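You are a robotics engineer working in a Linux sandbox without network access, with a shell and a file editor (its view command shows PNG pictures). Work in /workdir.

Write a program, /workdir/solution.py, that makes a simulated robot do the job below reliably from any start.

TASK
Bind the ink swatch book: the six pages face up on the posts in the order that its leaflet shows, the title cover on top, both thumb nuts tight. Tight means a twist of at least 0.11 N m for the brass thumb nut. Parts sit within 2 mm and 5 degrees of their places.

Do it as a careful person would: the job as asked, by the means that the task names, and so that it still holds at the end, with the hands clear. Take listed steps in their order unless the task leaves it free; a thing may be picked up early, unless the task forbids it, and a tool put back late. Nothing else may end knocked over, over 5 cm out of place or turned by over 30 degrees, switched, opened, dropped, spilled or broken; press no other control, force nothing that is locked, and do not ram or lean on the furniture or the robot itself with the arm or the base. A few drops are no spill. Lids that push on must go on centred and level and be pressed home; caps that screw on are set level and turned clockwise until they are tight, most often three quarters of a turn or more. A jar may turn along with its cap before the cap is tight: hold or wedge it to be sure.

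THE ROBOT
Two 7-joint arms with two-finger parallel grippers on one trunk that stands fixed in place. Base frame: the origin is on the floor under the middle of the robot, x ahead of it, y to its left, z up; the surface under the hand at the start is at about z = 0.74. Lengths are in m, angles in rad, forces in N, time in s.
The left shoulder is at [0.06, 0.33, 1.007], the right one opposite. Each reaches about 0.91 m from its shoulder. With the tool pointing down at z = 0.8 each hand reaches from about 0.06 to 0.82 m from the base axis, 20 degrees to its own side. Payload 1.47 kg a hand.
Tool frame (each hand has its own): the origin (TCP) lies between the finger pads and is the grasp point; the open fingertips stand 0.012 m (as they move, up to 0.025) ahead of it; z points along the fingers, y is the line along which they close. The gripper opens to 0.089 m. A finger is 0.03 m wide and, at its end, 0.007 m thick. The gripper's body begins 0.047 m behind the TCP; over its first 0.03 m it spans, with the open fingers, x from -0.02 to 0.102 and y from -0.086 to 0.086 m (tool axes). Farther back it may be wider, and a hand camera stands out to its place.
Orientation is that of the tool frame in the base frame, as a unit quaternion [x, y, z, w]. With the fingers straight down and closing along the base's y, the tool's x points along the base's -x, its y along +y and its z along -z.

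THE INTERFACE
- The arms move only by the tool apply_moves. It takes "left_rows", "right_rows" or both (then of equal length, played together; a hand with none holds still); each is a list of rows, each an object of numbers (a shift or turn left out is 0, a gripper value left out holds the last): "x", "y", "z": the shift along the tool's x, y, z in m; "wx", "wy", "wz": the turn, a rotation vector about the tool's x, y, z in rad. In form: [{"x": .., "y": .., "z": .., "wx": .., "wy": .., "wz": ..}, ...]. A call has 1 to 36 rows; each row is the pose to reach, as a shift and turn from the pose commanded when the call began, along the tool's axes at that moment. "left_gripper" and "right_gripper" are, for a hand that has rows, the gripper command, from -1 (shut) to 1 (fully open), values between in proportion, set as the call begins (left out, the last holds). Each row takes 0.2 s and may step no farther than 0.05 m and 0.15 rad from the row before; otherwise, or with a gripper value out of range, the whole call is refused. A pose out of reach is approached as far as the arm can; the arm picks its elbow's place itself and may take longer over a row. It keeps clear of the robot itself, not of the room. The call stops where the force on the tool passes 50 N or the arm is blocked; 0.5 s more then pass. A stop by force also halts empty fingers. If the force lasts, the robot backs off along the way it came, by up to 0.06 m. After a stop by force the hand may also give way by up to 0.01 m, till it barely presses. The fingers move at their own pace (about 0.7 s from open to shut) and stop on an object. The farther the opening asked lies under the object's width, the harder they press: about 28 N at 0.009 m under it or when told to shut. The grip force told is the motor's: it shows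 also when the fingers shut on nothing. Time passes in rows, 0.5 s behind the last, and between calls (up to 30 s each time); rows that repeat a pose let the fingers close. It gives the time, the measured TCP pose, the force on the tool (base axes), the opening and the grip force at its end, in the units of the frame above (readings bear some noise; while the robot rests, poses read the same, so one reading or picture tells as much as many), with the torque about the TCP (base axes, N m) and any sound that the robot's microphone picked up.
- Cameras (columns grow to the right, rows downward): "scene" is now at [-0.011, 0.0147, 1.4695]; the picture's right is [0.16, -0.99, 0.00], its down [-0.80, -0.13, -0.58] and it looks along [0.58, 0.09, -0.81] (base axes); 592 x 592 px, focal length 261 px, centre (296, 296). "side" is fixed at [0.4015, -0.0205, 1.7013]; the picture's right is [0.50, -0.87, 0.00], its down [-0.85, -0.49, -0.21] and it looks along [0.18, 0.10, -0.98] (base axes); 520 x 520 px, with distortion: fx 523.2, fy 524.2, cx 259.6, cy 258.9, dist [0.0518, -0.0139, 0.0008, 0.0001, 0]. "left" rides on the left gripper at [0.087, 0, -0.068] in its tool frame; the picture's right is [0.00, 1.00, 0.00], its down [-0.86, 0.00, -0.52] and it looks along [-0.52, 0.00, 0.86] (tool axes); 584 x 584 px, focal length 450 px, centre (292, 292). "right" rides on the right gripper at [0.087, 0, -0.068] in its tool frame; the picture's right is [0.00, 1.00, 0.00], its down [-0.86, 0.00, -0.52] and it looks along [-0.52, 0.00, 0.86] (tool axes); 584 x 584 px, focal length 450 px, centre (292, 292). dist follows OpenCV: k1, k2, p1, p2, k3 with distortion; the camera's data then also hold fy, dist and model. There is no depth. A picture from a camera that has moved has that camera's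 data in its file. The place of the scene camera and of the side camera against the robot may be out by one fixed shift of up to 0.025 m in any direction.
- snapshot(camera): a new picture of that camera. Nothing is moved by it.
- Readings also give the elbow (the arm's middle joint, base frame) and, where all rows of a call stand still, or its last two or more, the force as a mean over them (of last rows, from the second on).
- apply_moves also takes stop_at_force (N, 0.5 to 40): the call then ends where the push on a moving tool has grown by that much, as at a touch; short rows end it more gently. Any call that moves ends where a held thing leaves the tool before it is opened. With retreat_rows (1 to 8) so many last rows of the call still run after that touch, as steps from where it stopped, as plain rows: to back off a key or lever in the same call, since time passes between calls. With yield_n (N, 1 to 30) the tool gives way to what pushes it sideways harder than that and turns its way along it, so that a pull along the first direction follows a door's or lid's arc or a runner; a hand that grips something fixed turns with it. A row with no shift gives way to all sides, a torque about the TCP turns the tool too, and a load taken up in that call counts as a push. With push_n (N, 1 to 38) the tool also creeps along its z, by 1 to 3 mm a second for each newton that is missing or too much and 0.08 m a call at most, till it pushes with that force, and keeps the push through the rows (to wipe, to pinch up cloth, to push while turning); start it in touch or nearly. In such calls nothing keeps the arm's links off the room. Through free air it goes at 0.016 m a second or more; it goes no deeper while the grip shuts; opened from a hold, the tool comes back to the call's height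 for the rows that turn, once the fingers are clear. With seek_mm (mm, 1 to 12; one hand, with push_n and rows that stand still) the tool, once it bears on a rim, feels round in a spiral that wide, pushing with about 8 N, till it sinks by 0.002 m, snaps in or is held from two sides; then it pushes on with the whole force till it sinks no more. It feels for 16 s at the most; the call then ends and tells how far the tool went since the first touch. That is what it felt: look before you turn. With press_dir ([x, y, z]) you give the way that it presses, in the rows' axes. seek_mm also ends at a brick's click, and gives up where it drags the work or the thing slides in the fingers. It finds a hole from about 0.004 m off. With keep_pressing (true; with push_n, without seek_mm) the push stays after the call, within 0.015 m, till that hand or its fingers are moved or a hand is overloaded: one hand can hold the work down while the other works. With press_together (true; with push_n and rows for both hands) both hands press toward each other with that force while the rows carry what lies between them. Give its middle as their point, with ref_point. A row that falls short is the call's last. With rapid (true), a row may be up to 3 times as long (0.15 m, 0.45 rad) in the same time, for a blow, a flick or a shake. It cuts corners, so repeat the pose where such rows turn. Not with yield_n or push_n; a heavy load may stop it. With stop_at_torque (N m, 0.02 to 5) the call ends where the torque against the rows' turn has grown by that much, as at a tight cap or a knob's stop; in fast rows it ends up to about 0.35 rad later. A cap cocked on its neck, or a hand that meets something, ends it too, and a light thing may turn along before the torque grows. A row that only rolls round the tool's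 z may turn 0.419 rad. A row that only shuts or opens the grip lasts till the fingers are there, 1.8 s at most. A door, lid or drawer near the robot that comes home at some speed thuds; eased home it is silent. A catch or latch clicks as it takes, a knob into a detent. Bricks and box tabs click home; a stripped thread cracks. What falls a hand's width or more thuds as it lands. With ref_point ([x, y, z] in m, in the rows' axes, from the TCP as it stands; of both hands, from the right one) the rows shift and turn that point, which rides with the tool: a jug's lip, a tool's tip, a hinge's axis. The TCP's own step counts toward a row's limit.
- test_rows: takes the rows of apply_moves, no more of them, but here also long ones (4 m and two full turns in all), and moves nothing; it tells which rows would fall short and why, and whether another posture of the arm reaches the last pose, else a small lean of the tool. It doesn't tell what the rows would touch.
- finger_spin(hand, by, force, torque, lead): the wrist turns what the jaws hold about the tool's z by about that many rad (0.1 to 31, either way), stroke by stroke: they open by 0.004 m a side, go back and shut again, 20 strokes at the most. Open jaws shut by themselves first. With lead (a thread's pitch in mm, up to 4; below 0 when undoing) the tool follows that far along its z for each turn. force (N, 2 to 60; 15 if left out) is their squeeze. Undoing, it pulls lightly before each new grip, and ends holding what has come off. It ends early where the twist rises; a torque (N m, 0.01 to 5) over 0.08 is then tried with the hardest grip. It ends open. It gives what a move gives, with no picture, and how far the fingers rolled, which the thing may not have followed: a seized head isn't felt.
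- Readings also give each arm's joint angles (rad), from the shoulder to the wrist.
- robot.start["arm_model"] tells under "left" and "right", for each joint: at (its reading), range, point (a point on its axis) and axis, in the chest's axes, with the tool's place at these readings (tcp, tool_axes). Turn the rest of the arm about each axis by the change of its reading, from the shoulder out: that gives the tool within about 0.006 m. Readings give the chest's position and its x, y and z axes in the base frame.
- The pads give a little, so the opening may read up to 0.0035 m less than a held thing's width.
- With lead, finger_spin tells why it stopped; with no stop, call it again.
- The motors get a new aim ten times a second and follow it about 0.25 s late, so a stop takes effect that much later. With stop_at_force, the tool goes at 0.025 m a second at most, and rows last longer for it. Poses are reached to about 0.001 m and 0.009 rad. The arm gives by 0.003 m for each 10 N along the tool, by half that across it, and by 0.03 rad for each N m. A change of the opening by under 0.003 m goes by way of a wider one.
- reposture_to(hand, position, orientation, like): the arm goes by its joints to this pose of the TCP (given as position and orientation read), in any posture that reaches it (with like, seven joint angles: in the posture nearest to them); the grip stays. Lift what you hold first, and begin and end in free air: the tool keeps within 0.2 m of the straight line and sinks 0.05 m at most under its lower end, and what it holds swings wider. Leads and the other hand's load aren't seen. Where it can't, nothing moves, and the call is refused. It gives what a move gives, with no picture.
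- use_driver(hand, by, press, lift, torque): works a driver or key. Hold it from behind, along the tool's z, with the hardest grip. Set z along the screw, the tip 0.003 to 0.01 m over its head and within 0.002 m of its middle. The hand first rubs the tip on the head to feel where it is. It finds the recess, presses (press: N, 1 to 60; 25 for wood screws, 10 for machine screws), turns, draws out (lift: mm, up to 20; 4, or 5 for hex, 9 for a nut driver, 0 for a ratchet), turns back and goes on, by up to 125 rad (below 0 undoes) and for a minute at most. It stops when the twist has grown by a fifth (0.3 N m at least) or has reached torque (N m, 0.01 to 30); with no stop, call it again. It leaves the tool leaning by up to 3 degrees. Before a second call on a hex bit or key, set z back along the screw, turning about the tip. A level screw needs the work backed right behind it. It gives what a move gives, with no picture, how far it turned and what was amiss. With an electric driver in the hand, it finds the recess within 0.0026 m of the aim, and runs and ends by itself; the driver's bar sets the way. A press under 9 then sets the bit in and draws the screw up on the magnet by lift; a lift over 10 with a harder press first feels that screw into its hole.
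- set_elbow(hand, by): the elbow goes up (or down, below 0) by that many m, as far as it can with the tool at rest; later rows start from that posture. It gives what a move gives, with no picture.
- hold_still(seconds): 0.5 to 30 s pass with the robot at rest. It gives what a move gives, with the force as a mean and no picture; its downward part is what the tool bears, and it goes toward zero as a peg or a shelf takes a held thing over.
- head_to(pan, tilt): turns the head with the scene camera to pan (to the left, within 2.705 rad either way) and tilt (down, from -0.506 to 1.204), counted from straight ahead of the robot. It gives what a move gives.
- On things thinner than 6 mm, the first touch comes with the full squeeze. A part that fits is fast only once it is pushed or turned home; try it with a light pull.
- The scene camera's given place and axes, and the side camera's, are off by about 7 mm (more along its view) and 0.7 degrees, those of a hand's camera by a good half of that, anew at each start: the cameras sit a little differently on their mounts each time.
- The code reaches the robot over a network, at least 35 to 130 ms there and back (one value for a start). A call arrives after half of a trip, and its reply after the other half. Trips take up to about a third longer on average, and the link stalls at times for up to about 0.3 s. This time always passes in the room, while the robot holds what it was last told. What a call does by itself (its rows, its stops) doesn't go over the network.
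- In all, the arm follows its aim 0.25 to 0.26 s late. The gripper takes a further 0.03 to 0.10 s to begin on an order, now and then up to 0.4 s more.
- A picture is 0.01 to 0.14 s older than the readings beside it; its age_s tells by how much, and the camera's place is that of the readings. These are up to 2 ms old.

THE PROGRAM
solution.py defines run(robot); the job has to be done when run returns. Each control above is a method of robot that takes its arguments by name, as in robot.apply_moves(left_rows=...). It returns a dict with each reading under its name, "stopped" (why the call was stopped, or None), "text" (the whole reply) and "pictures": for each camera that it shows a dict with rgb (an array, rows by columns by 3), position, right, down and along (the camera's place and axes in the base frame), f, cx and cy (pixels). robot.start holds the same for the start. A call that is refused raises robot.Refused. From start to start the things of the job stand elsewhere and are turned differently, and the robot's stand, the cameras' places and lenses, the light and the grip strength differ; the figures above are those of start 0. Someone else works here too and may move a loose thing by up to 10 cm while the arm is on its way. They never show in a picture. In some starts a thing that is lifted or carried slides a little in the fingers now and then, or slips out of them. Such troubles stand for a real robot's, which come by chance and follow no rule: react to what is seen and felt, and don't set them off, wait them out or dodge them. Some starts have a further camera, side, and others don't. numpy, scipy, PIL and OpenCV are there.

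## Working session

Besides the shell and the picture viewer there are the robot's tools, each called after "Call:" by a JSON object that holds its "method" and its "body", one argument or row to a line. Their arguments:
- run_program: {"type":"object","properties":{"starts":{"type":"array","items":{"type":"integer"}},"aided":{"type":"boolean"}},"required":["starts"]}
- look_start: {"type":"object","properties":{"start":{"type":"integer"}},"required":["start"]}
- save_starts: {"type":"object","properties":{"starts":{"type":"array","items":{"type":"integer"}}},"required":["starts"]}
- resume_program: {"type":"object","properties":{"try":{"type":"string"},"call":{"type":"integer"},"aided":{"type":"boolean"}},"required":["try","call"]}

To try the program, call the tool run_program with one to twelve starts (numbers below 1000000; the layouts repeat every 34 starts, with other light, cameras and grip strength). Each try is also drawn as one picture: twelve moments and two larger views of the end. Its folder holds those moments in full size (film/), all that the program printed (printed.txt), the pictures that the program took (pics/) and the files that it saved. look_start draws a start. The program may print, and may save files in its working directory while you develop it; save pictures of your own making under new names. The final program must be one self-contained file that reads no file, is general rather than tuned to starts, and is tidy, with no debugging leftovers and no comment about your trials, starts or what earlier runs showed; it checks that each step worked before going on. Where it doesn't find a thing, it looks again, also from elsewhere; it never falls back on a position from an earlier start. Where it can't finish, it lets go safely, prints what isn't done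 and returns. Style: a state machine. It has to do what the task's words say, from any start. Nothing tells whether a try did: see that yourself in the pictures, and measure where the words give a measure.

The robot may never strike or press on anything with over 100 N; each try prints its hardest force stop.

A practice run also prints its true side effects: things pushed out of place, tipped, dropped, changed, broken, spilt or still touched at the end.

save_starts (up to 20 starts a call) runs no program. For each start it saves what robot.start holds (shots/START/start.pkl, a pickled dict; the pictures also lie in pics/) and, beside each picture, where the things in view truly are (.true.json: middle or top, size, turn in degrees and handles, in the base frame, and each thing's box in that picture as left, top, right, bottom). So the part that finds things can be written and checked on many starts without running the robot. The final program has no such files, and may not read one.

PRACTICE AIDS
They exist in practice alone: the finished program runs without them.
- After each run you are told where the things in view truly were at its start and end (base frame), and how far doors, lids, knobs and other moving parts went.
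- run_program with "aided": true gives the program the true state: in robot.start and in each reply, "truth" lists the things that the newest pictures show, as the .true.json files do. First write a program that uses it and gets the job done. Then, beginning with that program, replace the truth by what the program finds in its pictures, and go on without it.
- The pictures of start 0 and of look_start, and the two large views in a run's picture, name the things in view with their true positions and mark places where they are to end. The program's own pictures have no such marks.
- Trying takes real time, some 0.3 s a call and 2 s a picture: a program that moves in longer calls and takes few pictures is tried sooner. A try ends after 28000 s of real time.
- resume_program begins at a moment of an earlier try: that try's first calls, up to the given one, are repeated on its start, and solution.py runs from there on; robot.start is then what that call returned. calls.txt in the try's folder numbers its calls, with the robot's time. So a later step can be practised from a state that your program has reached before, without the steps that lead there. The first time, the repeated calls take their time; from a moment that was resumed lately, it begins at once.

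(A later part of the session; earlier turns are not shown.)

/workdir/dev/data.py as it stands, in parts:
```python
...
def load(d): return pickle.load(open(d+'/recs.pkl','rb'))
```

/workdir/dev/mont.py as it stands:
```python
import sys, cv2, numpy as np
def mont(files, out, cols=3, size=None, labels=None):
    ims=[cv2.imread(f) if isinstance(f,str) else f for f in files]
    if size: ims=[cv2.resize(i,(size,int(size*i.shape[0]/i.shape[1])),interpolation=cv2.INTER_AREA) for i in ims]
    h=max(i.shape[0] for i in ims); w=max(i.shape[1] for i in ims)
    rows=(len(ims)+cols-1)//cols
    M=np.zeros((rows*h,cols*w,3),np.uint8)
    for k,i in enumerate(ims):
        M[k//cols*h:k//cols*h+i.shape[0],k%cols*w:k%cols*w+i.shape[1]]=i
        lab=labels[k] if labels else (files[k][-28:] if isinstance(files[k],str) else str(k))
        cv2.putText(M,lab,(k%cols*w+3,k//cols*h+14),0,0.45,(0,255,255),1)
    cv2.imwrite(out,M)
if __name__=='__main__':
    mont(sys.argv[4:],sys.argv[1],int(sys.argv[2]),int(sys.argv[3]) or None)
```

```bash
cd /workdir; cat src/d_sheet.py src/e_nut.py; cat dev/build.sh
```

```text
# ---------------------------------------------------------------- the sheets, the posts and the leaflet
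ON_A_LEVEL = (0.02, 0.02, 0.02, 0.0005, 0.0005, 0.3)
ANYHOW = (0.02, 0.02, 0.02, 0.2, 0.2, 0.3)
PATTERN_STEP = 0.0015


def hue_and_saturation(rgb):
    hsv = cv2.cvtColor(np.asarray(rgb, np.float32).reshape(-1, 1, 3), cv2.COLOR_RGB2HSV).reshape(np.shape(rgb))
    return hsv[..., 0], hsv[..., 1]


def nearest_ink(rgb):
    """For colours under white light: indexes into INKS, and whether a colour is near enough to its ink."""
    hue, saturation = hue_and_saturation(rgb)
    off = np.abs((hue[..., None] - np.array(INK_HUES) + 180) % 360 - 180)
    grey = saturation < 0.33
    return np.where(grey, len(INK_HUES), off.argmin(axis=-1)), grey | (off.min(axis=-1) < 24)


class Sheet(Part):
    """A page or the title cover. Its origin is the middle of its printed face, its holes lie toward +y."""

    def __init__(self, name, pose, slack=ANYHOW):
        super().__init__(pose, slack)
        self.name = name
        self.size = sheet_size(name)
        self.face = ring_edges(HOLES[0], HOLE_RADIUS, 14, DARKER, HOLE) + ring_edges(HOLES[1], HOLE_RADIUS, 14, DARKER, HOLE)
        for box in [LABEL] if name == TITLE else SWATCHES:
            self.face += box_edges(*box[:4], BRIGHTER, PRINT)
        x, y = self.size[0] / 2, self.size[1] / 2
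        self.outline = box_edges(-x, -y, x, y, DIFFERENT, OUTLINE, corner=0.005)

    def edges(self, eye):
        return self.face + self.outline.silhouette(eye, self.size[2])

    def colour(self, view, x0, y0, x1, y1):
        points = self.pose.place(grid(np.linspace(x0, x1, 9)[2:-2], np.linspace(y0, y1, 9)[2:-2], [0]))
        points = points[view.shows(points)]
        return np.median(sample(view.rgb, view.pixels(points)), axis=0) if len(points) else None

    def read_name(self, view):
        """What this sheet is by its colour, with the palest swatch as the measure of white; None if that is unclear."""
        if self.name == TITLE:
            return TITLE
        ground, pale = self.colour(view, -0.04, 0.002, 0.04, 0.026), self.colour(view, *SWATCHES[-1][:4])
        if ground is None or pale is None:
            return None
        tint = SWATCHES[-1][4]
        index, near = nearest_ink(ground / np.maximum((pale - (1 - tint) * ground) / tint, 1))
        return INKS[index] if near else None


def refit_sheet(name, guess, views, slack=ANYHOW):
    """The sheet as the pictures show it near a guessed pose, or None."""
    best = None
    starts = [np.zeros(6)] + [sign * step for step in np.diag([0.005, 0.005, 0.005, 0.25, 0.2, 0.1]) for sign in (1, -1)]
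    for tried, start in enumerate(starts):
        sheet = Sheet(name, guess, slack)
        sheet.pose = guess @ Pose(start[:3], turn(start[3:]))
        span = 0.004 * views[0].focal[0] / np.linalg.norm(guess.p - views[0].camera.p)
        fit([sheet], views, (max(span, 4), max(0.6 * span, 3), max(0.35 * span, 2), 2, 2))
        if best is None or sheet.support > best.support:
            best = sheet
        if best.support > 0.8 or (best.support < 0.25 and tried == 2):
            break
    return best if best.support > 0.6 and best.seen > 0.55 else None


def find_sheets(view, plane, extent, title=True, pages=True):
    """The sheets that a picture shows on or near a level plane, by name."""
    image = blur(np.log(view.rgb.min(axis=2) + 20), 0.0006 * view.focal[0] / np.linalg.norm(plane.p - view.camera.p))
    kinds = [(INKS[0], 8, paint((0.0, -0.024, 0.047, 0.011), PATTERN_STEP, SWATCHES))] * pages
    kinds += [(TITLE, 4, paint((-0.046, -0.026, 0.046, 0.012), PATTERN_STEP, [(*LABEL, 1.0)]))] * title
    sheets = {}
    for kind, most, (pattern, middle) in kinds:
        for pose in match_pattern(view, image, plane, extent, pattern, PATTERN_STEP, 0.6, most):
            sheet = refit_sheet(kind, pose @ Pose(-middle), [view])
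            name = sheet and sheet.read_name(view)
            if name and (name not in sheets or sheet.support > sheets[name].support):
                sheet.name, sheets[name] = name, sheet
    return sheets


class PostCover(Part):
    """The back cover in its nest, with a stack of some height on it. Its frame is like a sheet's."""

    def __init__(self, pose, slack, stack=0.0, bare=(True, True)):
        super().__init__(pose, slack)
        self.stack, self.holes = stack, HOLES[list(bare)]
        x, y = COVER_SIZE[0] / 2, COVER_SIZE[1] / 2
        self.outline = box_edges(-x, -y, x, y, DIFFERENT, OUTLINE, corner=NEST_ARM - NEST_WALL + 0.002)

    def edges(self, eye):
        edges = self.outline.silhouette(eye, COVER_SIZE[2])
        if self.stack:
            edges = edges[edges.facing(eye)]
        for hole in self.holes:
            foot = hole + UP * self.stack
            tip = ring_edges(hole + UP * POST_HEIGHT, POST_TIP_RADIUS, 12, DIFFERENT, METAL)
            edges += wall_edges(foot + UP * 0.001, POST_HEIGHT - self.stack - 0.003, POST_RADIUS, eye, DIFFERENT, METAL)
            edges += tip[~tip.facing(eye)]
            if not self.stack:
                base = ring_edges(foot, POST_RADIUS, 12, DARKER, METAL)
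                edges += base[base.facing(eye)]
        return edges


def cover_level(sheets):
    """How high the back cover's face is, judged by sheets of which most lie on risers."""
    return np.median([sheet.pose.p[2] - sheet.size[2] for sheet in sheets.values()]) - RISER_SIZE[2] + COVER_SIZE[2]


def find_cover(view, plane, extent):
    """The back cover with its posts as a picture shows it, or None."""
    x, y = COVER_SIZE[0] / 2, COVER_SIZE[1] / 2
    boxes = [(-x, -y, x, y, 1.0)]
    for sx, sy in itertools.product((-1, 1), repeat=2):
        xs, ys = (sorted(s * (v + NEST_WALL - np.array([0, NEST_ARM]))) for s, v in ((sx, x), (sy, y)))
        boxes.append((xs[0], ys[0], xs[1], ys[1], 1.0))
    pattern, middle = paint((-0.068, -0.05, 0.068, 0.05), 0.002, boxes)
    covers = [PostCover(pose @ Pose(-middle), (0.02, 0.02, 0.001, 0.001, 0.001, 0.3))
              for pose in match_pattern(view, view.warmth, plane, extent, pattern, 0.002, 0.7, 4)]
    for cover in covers:
        fit([cover], [view], (5, 3, 2, 2))
    return max((cover for cover in covers if cover.support > 0.78 and cover.seen > 0.9), key=lambda c: c.support, default=None)


def read_leaflet(view, plane):
    """The inks in the order of the leaflet's steps, or None. Each step shows its new page as a patch of full colour."""
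    size, step = (760, 280), 0.001
    flat, clear = view.flatten(view.rgb, plane, size, step), view.flatten(view.clear, plane, size, step) > 0
    brightness = flat.min(axis=2)
    if clear.mean() < 0.3:
        return None
    flat /= np.median(flat[clear & (brightness > np.percentile(brightness[clear], 85))], axis=0)
    index, near = nearest_ink(flat)
    full = clear & near & np.where(index == len(INK_HUES), flat.max(axis=2) < 0.42, flat.min(axis=2) < 0.42)
    patches = []
    for k in range(len(INKS)):
        mask = cv2.morphologyEx((full & (index == k)).astype(np.uint8), cv2.MORPH_CLOSE, np.ones((3, 3), np.uint8))
        share = blur(cv2.erode(mask, np.ones((7, 7), np.uint8)).astype(np.float32), 9)
        patches.append((share.max(), *np.unravel_index(share.argmax(), share.shape)))
    strength, up, right = np.array(patches).T
    if strength.min() < max(0.2, 0.55 * np.median(strength)):
        return None
    downward_order = np.argsort(-up)
    row = np.empty(len(INKS))
    row[downward_order] = np.r_[0, np.cumsum(-np.diff(up[downward_order]) * step > 0.035)]
    return [INKS[k] for k in np.lexsort((right, row))]


def leaflet_foot(views, board):
    """How far from the board's middle, toward its far side, the leaflet's paper first shows on the table."""
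    near, step, size = BOARD_SIZE[1] / 2 + 0.008, 0.002, (330, 100)
    strip = board @ Pose([0, near + size[1] * step / 2, -BOARD_SIZE[2]])
    firsts = []
    for view in views:
        clear, warmth = view.flatten(view.clear, strip, size, step) > 0, view.flatten(view.warmth, strip, size, step)
        if clear[:3].sum() > 150:
            paper = (clear & (warmth < np.median(warmth[:3][clear[:3]]) - 0.2)).astype(np.uint8)
            ends = cv2.erode(paper, np.ones((3, 15), np.uint8)).any(axis=1) | ~clear.any(axis=1)
            firsts.append(np.argmax(np.r_[ends, True]))
    return near + (min(firsts, default=6) - 2) * step


# ---------------------------------------------------------------- the nuts
LOOSE_NUT = (0.01, 0.01, 0.01, 0.5, 0.5, 0.5)


def sight_passes(eye, points, solid):
    """For lines of sight through points: whether each meets an upright cylinder, and whether before its point."""
    radius, low, high = solid
    run = points - eye
    rise = np.where(np.abs(run[:, 2]) < 1e-9, 1e-9, run[:, 2])
    enters, leaves = np.sort([(low - eye[2]) / rise, (high - eye[2]) / rise], axis=0)
    nearest = np.clip(-(run[:, :2] @ eye[:2]) / np.maximum(np.sum(run[:, :2] ** 2, axis=1), 1e-12), enters, leaves)
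    return np.linalg.norm(eye[:2] + nearest[:, None] * run[:, :2], axis=1) < radius, nearest < 1


class Nut(Part):
    """A thumb nut. Its origin is the middle of the knurled disc, and z points away from the collar."""

    def __init__(self, pose, slack=LOOSE_NUT):
        super().__init__(pose, slack)

    @property
    def axis(self):
        return self.pose.R[:, 2]

    def edges(self, eye):
        end = NUT_DISC / 2 if eye[2] > 0 else -NUT_FOOT
        edges = ring_edges(UP * end, BORE_RADIUS, 24, DARKER, HOLE)
        if abs(eye[2]) < 0.25 * np.linalg.norm(eye):
            edges = edges[:0]
        for solid, other in (NUT_SOLIDS, NUT_SOLIDS[::-1]):
            radius, low, high = solid
            own = wall_edges(UP * (low + 0.0007), high - low - 0.0014, radius, eye, BRASS, METAL)
            for z, face_shows in ((low, eye[2] < low), (high, eye[2] > high)):
                rim = ring_edges(UP * z, radius, round(4000 * radius), BRASS, METAL)
                wall_shows = rim.facing(eye)
                rim.inside = np.where(wall_shows & face_shows, DIFFERENT, BRASS)
                own += rim[wall_shows | face_shows]
            meets, before = sight_passes(eye, own.points, other)
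            own.inside = np.where(meets, DIFFERENT, own.inside)
            if solid is NUT_SOLIDS[1]:
                before = np.full(len(meets), eye[2] > high)
            edges += own[~(meets & before)]
        return edges


def brass_spots(view, z):
    """Places at about the height z where a picture shows a brass thing of a nut's size, most likely first."""
    step, size = 0.001, (720, 720)
    plane = level(view.on_level(view.centre, z))
    brass, clear = view.flatten(view.brass, plane, size, step), view.flatten(view.clear, plane, size, step)
    core = cv2.erode(cv2.medianBlur(brass, 5), np.ones((3, 3), np.uint8))
    spots = []
    smooth = blur(core, 3.5)
    for row, column in np.argwhere((smooth >= cv2.dilate(smooth, np.ones((21, 21), np.uint8))) & (smooth > 0.25) & (clear > 0)):
        around = sample(brass, np.array([column, row]) + 16 * ring(24)[:, :2])
        contrast = smooth[row, column] - np.percentile(around, 85)
        if contrast > 0.14:
            spots.append((contrast, plane.place([(column - 359.5) * step, (row - 359.5) * step, 0])))
    return [place for _, place in sorted(spots, key=lambda spot: -spot[0])]


def meeting_point(views, places):
    """The point nearest to each view's line of sight through its own place."""
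    across = [np.eye(3) - np.outer(ray, ray) for ray in (unit(place - view.camera.p) for view, place in zip(views, places))]
    return np.linalg.solve(sum(across) + 0.01 * np.eye(3), sum(A @ place for A, place in zip(across, places)) + 0.01 * np.mean(places, axis=0))


def best_nut(poses, views, slack, anchor=None):
    """The best fit of a nut from several first guesses."""
    nuts = [Nut(anchor or pose, slack) for pose in poses]
    span = 0.003 * views[0].focal[0] / np.linalg.norm(poses[0].p - views[0].camera.p)
    for nut, pose in zip(nuts, poses):
        nut.pose = pose
        fit([nut], views, (span, 0.6 * span, max(0.4 * span, 2)))
    nuts = sorted(nuts, key=lambda nut: -nut.support)[:5]
    for nut in nuts:
        fit([nut], views, (3, 2, 2))
    return max(nuts, key=lambda nut: nut.support)


def measure_nut(views, near):
    """The nut that several pictures show near a place, lying in any way, or None."""
    sightings = []
    for view in views:
        spots = [spot for spot in brass_spots(view, near[2]) if np.linalg.norm(spot - near) < 0.025]
        if spots:
            sightings.append((view, spots[0]))
    if len(sightings) < 2:
        return None
    views, places = zip(*sightings)
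    middle = meeting_point(views, places)
    first = best_nut([Pose(middle, turn(UP * around * DEG) @ turn([0, tilt * DEG, 0]))
                      for tilt, count in ((0, 1), (35, 8), (80, 12), (130, 6), (180, 1))
                      for around in np.arange(count) * 360 / count], views, LOOSE_NUT)
    second = best_nut([first.pose @ Pose(UP * shift, turn([flip, 0, 0]) @ turn(lean))
                       for flip in (0, math.pi) for shift in (-0.002, 0, 0.002) for lean in [np.zeros(3), *0.2 * ring(4)]],
                      views, LOOSE_NUT)
    nut = max(first, second, key=lambda nut: nut.support)
    return nut if nut.support > 0.55 else None
#!/bin/bash
cd /workdir
if [ "$1" = final ]; then cat src/[a-z]_*.py > solution.py; else cat src/[a-z]_*.py dev/z_dev.py $1 > solution.py; fi
python3 -m py_compile solution.py && python3 -m pyflakes solution.py 2>/dev/null | head; rm -rf __pycache__; wc solution.py
```

```bash
cd /workdir; for n in 12 18 21 29; do echo == $n; awk '/^TIGHTEN|^INSPECT/{p=1} /^FIND|^PICK|^CHOOSE|^CLEAR/{p=0} p' runs/013_start$n/log.txt | grep -E "LOOK|best_nut" | cut -c1-150 | sed 's/ *c[0-9]* LOOK//; s/ *best_nut 0..s://; s/yaw[-0-9.]* //g' | awk '/^ v/{printf "%s ",$1; next}{print}'; done
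```

```text
== 12
v77  [567.7   2.  784.6] tilt0.2 az106 s0.62/1.00 T[ 625. -134.  757.] tilt0 T[567.   2. 783.] tilt0
v78  [567.7   2.1 782.1] tilt0.1 az93 s0.69/1.00 T[ 625. -134.  757.] tilt0 T[567.   2. 781.] tilt0
v79  [567.7   2.1 780.3] tilt0.2 az70 s0.80/1.00 T[ 625. -134.  757.] tilt0 T[567.   2. 778.] tilt0
v93  [567.7 -61.4 784.7] tilt0.1 az138 s0.92/1.00 T[567. -61. 783.] tilt0 T[567.   3. 778.] tilt0
v94  [567.8 -61.6 783.1] tilt0.1 az-50 s0.81/1.00 T[567. -62. 781.] tilt0 T[567.   2. 778.] tilt0
v95  [567.7 -61.4 781. ] tilt0.3 az65 s0.91/1.00 T[566. -61. 778.] tilt0 T[567.   3. 778.] tilt0
v96 v97 v98  [567.    2.5 780.1] tilt0.2 az-30 s0.91/1.00 T[567. -62. 778.] tilt0 T[567.   2. 778.] tilt0
 [567.8 -61.6 779.9] tilt0.2 az-71 s0.84/1.00 T[567. -62. 778.] tilt0 T[567.   2. 778.] tilt0
== 18
v72  [616.1 100.9 785.6] tilt0.1 az45 s0.90/1.00 T[ 486. -199.  745.] tilt180 T[616. 101. 783.] tilt0
v73  [616.1 100.8 783.5] tilt0.1 az-163 s0.78/1.00 T[ 486. -199.  745.] tilt180 T[617. 102. 781.] tilt0
v74  [616.1 100.9 779.9] tilt0.1 az116 s0.40/1.00 T[ 486. -199.  745.] tilt180 T[616. 103. 778.] tilt0
v78  [616.1 100.9 780.1] tilt0.2 az110 s0.53/1.00 T[ 486. -199.  745.] tilt180 T[616. 103. 778.] tilt0
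v99  [617.   37.4 787.3] tilt0.2 az62 s0.89/1.00 T[616.  38. 783.] tilt0 T[616. 102. 778.] tilt0
v100  [617.   37.4 783.2] tilt0.1 az79 s0.60/1.00 T[617.  38. 781.] tilt0 T[617. 102. 778.] tilt0
v101  [617.1  37.3 782. ] tilt0.1 az-10 s0.94/1.00 T[617.  37. 778.] tilt0 T[617. 101. 778.] tilt0
v102 v103 v104  [616.3 101.1 780.8] tilt0.4 az-71 s0.86/1.00 T[617.  38. 778.] tilt0 T[617. 102. 778.] tilt0
 [617.   37.1 781. ] tilt0.3 az-101 s0.84/1.00 T[617.  38. 778.] tilt0 T[617. 102. 778.] tilt0
== 21
v81  [618.2 101.6 785.6] tilt0.1 az77 s0.91/1.00 T[ 683. -248.  757.] tilt0 T[617. 102. 783.] tilt0
v82  [618.2 101.7 784.8] tilt0.1 az140 s0.73/1.00 T[ 683. -248.  757.] tilt0 T[617. 102. 781.] tilt0
v83  [618.2 101.7 781.7] tilt0.2 az129 s0.57/1.00 T[ 683. -248.  757.] tilt0 T[616. 102. 778.] tilt0
v95  [617.9  37.4 785.8] tilt0.1 az74 s0.89/1.00 T[617.  38. 783.] tilt0 T[617. 102. 778.] tilt0
v96  [617.9  37.4 783.3] tilt0.1 az92 s0.66/1.00 T[617.  38. 780.] tilt0 T[617. 102. 778.] tilt0
v97 v98 v99  [617.7 101.3 781.3] tilt0.4 az-169 s0.78/1.00 T[617.  38. 778.] tilt0 T[617. 102. 778.] tilt0
 [617.7  37.4 781.2] tilt0.5 az148 s0.84/1.00 T[617.  38. 778.] tilt0 T[617. 102. 778.] tilt0
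== 29
v72  [717.2 102.7 784.5] tilt0.2 az82 s0.39/1.00 T[718. 103. 783.] tilt0 T[ 618. -227.  757.] tilt0
v76  [717.2 102.8 784.4] tilt0.2 az43 s0.49/1.00 T[718. 103. 783.] tilt0 T[ 618. -227.  757.] tilt0
v77  [717.2 102.7 782.1] tilt0.2 az65 s0.40/1.00 T[718. 103. 781.] tilt0 T[ 618. -227.  757.] tilt0
v81  [717.2 102.7 782.5] tilt0.2 az44 s0.47/1.00 T[718. 103. 781.] tilt0 T[ 618. -227.  757.] tilt0
v97  [717.5  38.9 785.3] tilt0.1 az-87 s0.60/1.00 T[717. 102. 778.] tilt0 T[717.  38. 783.] tilt0
v98  [717.6  39.1 782.4] tilt0.1 az-33 s0.68/1.00 T[718. 103. 778.] tilt0 T[718.  39. 781.] tilt0
v99 v100 v101  [717.4 103.1 780.9] tilt0.5 az175 s0.60/1.00 T[717. 103. 778.] tilt0 T[717.  39. 778.] tilt0
 [717.4  39.2 780.5] tilt0.2 az133 s0.80/1.00 T[717. 103. 778.] tilt0 T[717.  39. 778.] tilt0
```

```bash
cd /workdir; python3 dev/mont.py dev/m1.png 3 440 runs/013_start29/v072.png runs/013_start29/v077.png runs/013_start18/v074.png runs/013_start29/v099.png runs/013_start29/v100.png runs/013_start21/v098.png
```

```text
(no output)
```

View /workdir/dev/m1.png

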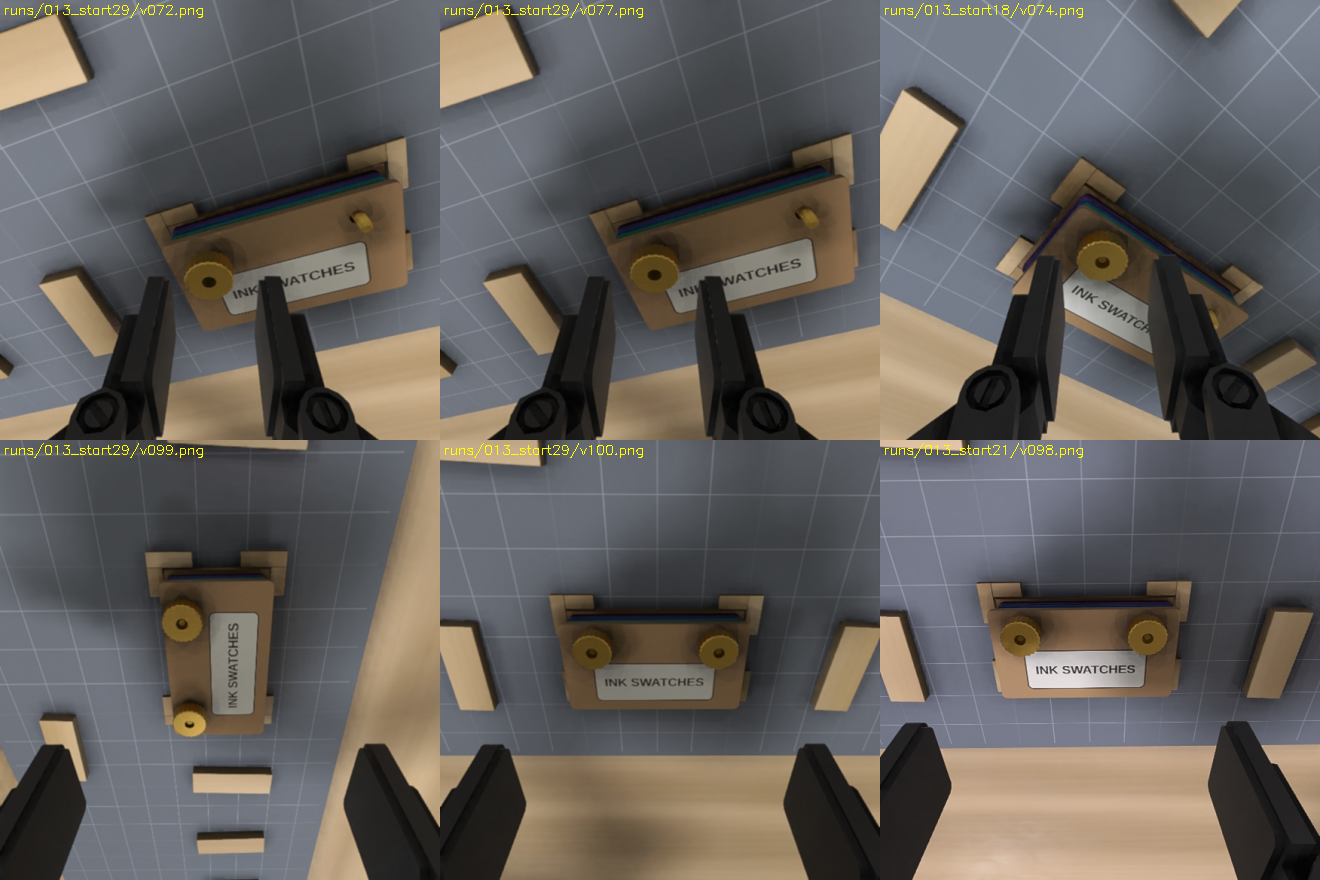

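```bash
cd /workdir; f(){ cut -c1-170 | sed 's/el\[.*//' ; }; awk '/^PICK_SHEET title/{p=1} /^THREAD_SHEET title/{p=0} p' runs/013_start14/log.txt | f; echo; awk '/^THREAD_SHEET purple/{p=1} /^PICK_SHEET blue/{p=0} p' runs/013_start3/log.txt | f | tail -22; ls runs/013_start14 | grep -v '^[vs][0-9]'; cat runs/013_start14/printed.txt | head
```

```text
PICK_SHEET title t217 c158 real434
      plan_sheet_grasp 0.9s: None
FIND_SHEET title t217 c158 real434
    c159 t222 apply_ l n14 [602.2  71.6 881.3] y-180 p-25 r-0 o88.7 g0 F[-0.2  0.   0.4] 
    c160 LOOK v59 l [601.8  71.  881.3] y-180 p-25 r-0
      find_sheets 1.3s: red [548.8  69.6 770.9] yaw-89.8 tilt1.9 s0.90; title [659.7 151.1 763.6] yaw-93.0 tilt0.5 s0.97
PICK_SHEET title t222 c160 real442
      plan_sheet_grasp 0.0s: left [659.7 151.1 776.1] y-93 p-0 r0 open68 touchFalse then [549.7  70.7 786.6] y-90 p0 r-0
    c161 t226 apply_ l n14 [660.2 149.6 811.4] y-93 p0 r-0 o67.4 g0 F[ 0.2  0.4 -0.5] 
    c162 LOOK v60 l [660.3 148.7 811.8] y-93 p0 r-0
      refit_sheet 0.0s: title [659.7 150.4 764.3] yaw-93.0 tilt0.2 s0.97/1.00 T[660. 150. 761.] yaw-93.0 tilt0
      plan_sheet_grasp 0.0s: left [659.7 150.4 776.8] y-93 p-0 r0 open68 touchFalse then [549.7  70.7 786.6] y-90 p0 r-0
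    c163 t227 apply_ l n2 [659.7 152.5 794.2] y-93 p-0 r0 o67.4 g0 F[ 0.4 -0.1  0.1] 
    c164 t230 apply_ l n10 [659.8 150.1 776.1] y-93 p-0 r0 o67.4 g0 F[ 0.1  0.2 -0.1] 
    c165 t231 apply_ l n1 [659.8 150.1 776.2] y-93 p-0 r0 o55.9 g26 F[0.2 0.4 1. ] 
    c166 t232 apply_ l n2 [658.9 149.9 807.6] y-93 p-0 r0 o55.9 g25 F[-0.1 -0.4  0.1] 
    c167 LOOK v61 l [658.6 150.1 807.3] y-93 p0 r0
      refit_sheet 0.0s: title [658.6 150.7 795.3] yaw-92.8 tilt0.2 s0.88/0.82 T[659. 150. 793.] yaw-93.0 tilt0
      see_held_sheet: grip [ 0.7 -0.  12. ]

      refit_sheet 0.0s: purple [599.5 -30.1 788.9] yaw-89.9 tilt0.2 s0.97/0.81 T[599. -30. 785.] yaw-90.0 tilt0
      see_held_sheet: grip [ 1.4  0.2 13.3]
    c78 t126 apply_ r n2 [601.2 -30.1 802.8] y-90 p-0 r-1 o51.8 g28 F[ 0.4 -0.6 -0.3] 
    c79 LOOK v33 r [600.8 -30.6 802.5] y-90 p-0 r-2
      refit_sheet 0.0s: purple [600.6 -29.2 789.2] yaw-89.9 tilt0.3 s0.98/0.81 T[600. -30. 786.] yaw-90.0 tilt0
      see_held_sheet: grip [ 1.4  0.2 13.3]
    c80 t130 apply_ r n17 [599.3 -31.4 783.3] y-90 p-0 r-1 o51.8 g27 F[-0.2 -0.8  0. ] 
    c81 t131 apply_ r n1 [599.3 -31.4 783.3] y-90 p-0 r-1 o64.0 g0 F[-0.7 -0.1 -0.1] 
    c82 t132 apply_ r n2 [597.8 -30.4 820.8] y-90 p-0 r-1 o64.0 g0 F[-0.5  0.1  0.4] 
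CHECK_SHEET purple t132 c82 real235
    c83 LOOK v34 r [597.4 -30.1 820.6] y-90 p-0 r-1
      refit_sheet 0.0s: purple [599.3 -27.  765.8] yaw-90.0 tilt1.3 s0.84/1.00 T[599. -30. 759.] yaw-90.0 tilt0
FIND_SHEET purple t132 c83 real237
    c84 t136 apply_ r n15 [579.9 -32.2 928.8] y-180 p-25 r-0 o89.0 g0 F[0.6 0.9 0.3] 
    c85 t137 apply_ r n2 [577.7 -29.1 934. ] y-180 p-25 r0 o89.0 g0 F[ 0.9 -0.6 -0.4] 
    c86 LOOK v35 r [577.9 -28.3 934.1] y-180 p-25 r0
      find_sheets 1.0s: red [ 590.5 -145.5  764.8] yaw-2.9 tilt1.4 s0.99; purple [599.3 -30.3 762.7] yaw-90.1 tilt3.3 s0.95; title [710.8  50.7 763.1] yaw-92.6 tilt1.2 s0
CHECK_SHEET purple t137 c86 real247
    c87 t141 apply_ r n14 [599.4 -17.5 838. ] y90 p-10 r-0 o89.0 g0 F[-1.8  0.3 -0.4] 
    c88 LOOK v36 r [600.1 -17.3 838.3] y90 p-10 r-0
      refit_sheet 0.0s: purple [599.2 -30.8 762.6] yaw-89.9 tilt0.7 s0.86/1.00 T[599. -30. 759.] yaw-90.0 tilt0
CHOOSE purple t141 c88 real256
calls.txt
film
film.png
log.txt
pics
printed.txt
solution.py
Not done: TIGHTEN was tried too often (last: the arm does not get to its place)
```

```bash
cd /workdir; cat > dev/moved.py <<'E'
import sys,glob,pickle,numpy as np
# things whose true place changed while the hands were not on them
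for d in sorted(glob.glob(f'/workdir/runs/{sys.argv[1]}*'),key=lambda d:int(d.split('start')[1])):
    last={}; out=[]
    for f in sorted(glob.glob(d+'/v*.pkl')):
        v=pickle.load(open(f,'rb')); 
        for t in v['truth']:
            if 'nut' in t['name']:
                c=np.array(t['centre']); seen=last.setdefault('nuts',[])
                if c[2]<0.765 and all(np.linalg.norm(c-o)>0.006 for o in seen): seen.append(c); out.append(f"{f[-8:-4]} nut {c*1e3} t{t['tilt']}")
                continue
            c=np.array(t['centre']); n=t['name']
            if n in last and np.linalg.norm((c-last[n])[:2])>0.004 and c[2]<0.77 and not ('post cover' in last and np.linalg.norm((c-last['post cover'])[:2])<0.003 and n!='post cover'): out.append(f"{f[-8:-4]} {n} {last[n]*1e3}->{c*1e3}")
            if c[2]<0.77: last[n]=c
    print(d.split('/')[-1],' | '.join(out))
E
python3 dev/moved.py 013 | cut -c1-420; python3 dev/moved.py 01[12] | cut -c1-300;python3 -c "
import pickle;print([t['name'] for t in pickle.load(open('/workdir/runs/013_start1/v001.pkl','rb'))['truth']])"
```

```text
013_start1 v001 nut [729. 254. 757.] t0 | v001 nut [ 668. -267.  757.] t0
013_start3 v001 nut [501.   9. 748.] t40 | v001 nut [ 692. -265.  757.] t0
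013_start5 v001 nut [ 673. -156.  757.] t0 | v001 nut [ 752. -168.  757.] t0
013_start7 v001 nut [555.  84. 745.] t0 | v001 nut [ 602. -287.  748.] t40 | v097 black swatch page [700.  21. 756.]->[705.  25. 759.] | v097 purple swatch page [699.  21. 759.]->[705.  25. 761.] | v097 blue swatch page [700.  21. 761.]->[705.  25. 764.] | v097 teal swatch page [700.  21. 764.]->[705.  25. 766.] | v097 green swatch page [700.  21. 766.]->[705.  25. 769.] | v097 post cover [700.  21. 767.]->[705.  25.
013_start12 v001 nut [ 625. -134.  757.] t0 | v001 nut [ 453. -273.  750.] t90 | v069 nut [ 604. -183.  757.] t0
013_start14 v001 nut [722. 199. 745.] t0 | v001 nut [718. -22. 749.] t47
013_start17 v001 nut [489. 159. 757.] t0 | v001 nut [446.  47. 745.] t0
013_start18 v001 nut [ 486. -199.  745.] t180 | v001 nut [ 730. -102.  757.] t0 | v086 nut [ 458. -173.  750.] t90 | v091 nut [ 677. -167.  757.] t0
013_start21 v001 nut [ 683. -248.  757.] t0 | v001 nut [499. 111. 750.] t90
013_start26 v001 nut [ 665. -220.  757.] t0 | v001 nut [ 438. -376.  745.] t180
013_start29 v001 nut [ 780. -165.  757.] t0 | v001 nut [ 618. -227.  757.] t0
013_start30 v001 nut [741.  20. 757.] t0 | v001 nut [772. 139. 745.] t0
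011_start0 v001 nut [515. 103. 757.] t0 | v001 nut [ 716. -152.  757.] t0 | v051 green swatch page [590. 270. 761.]->[591. 240. 758.]
012_start0 
011_start1 v001 nut [729. 254. 757.] t0 | v001 nut [ 668. -267.  757.] t0
['black swatch page', 'purple swatch page', 'blue swatch page', 'teal swatch page', 'green swatch page', 'red swatch page', 'title cover', 'brass thumb nut', 'brass thumb nut', 'swatch book leaflet', 'post cover', 'grey project board']
```

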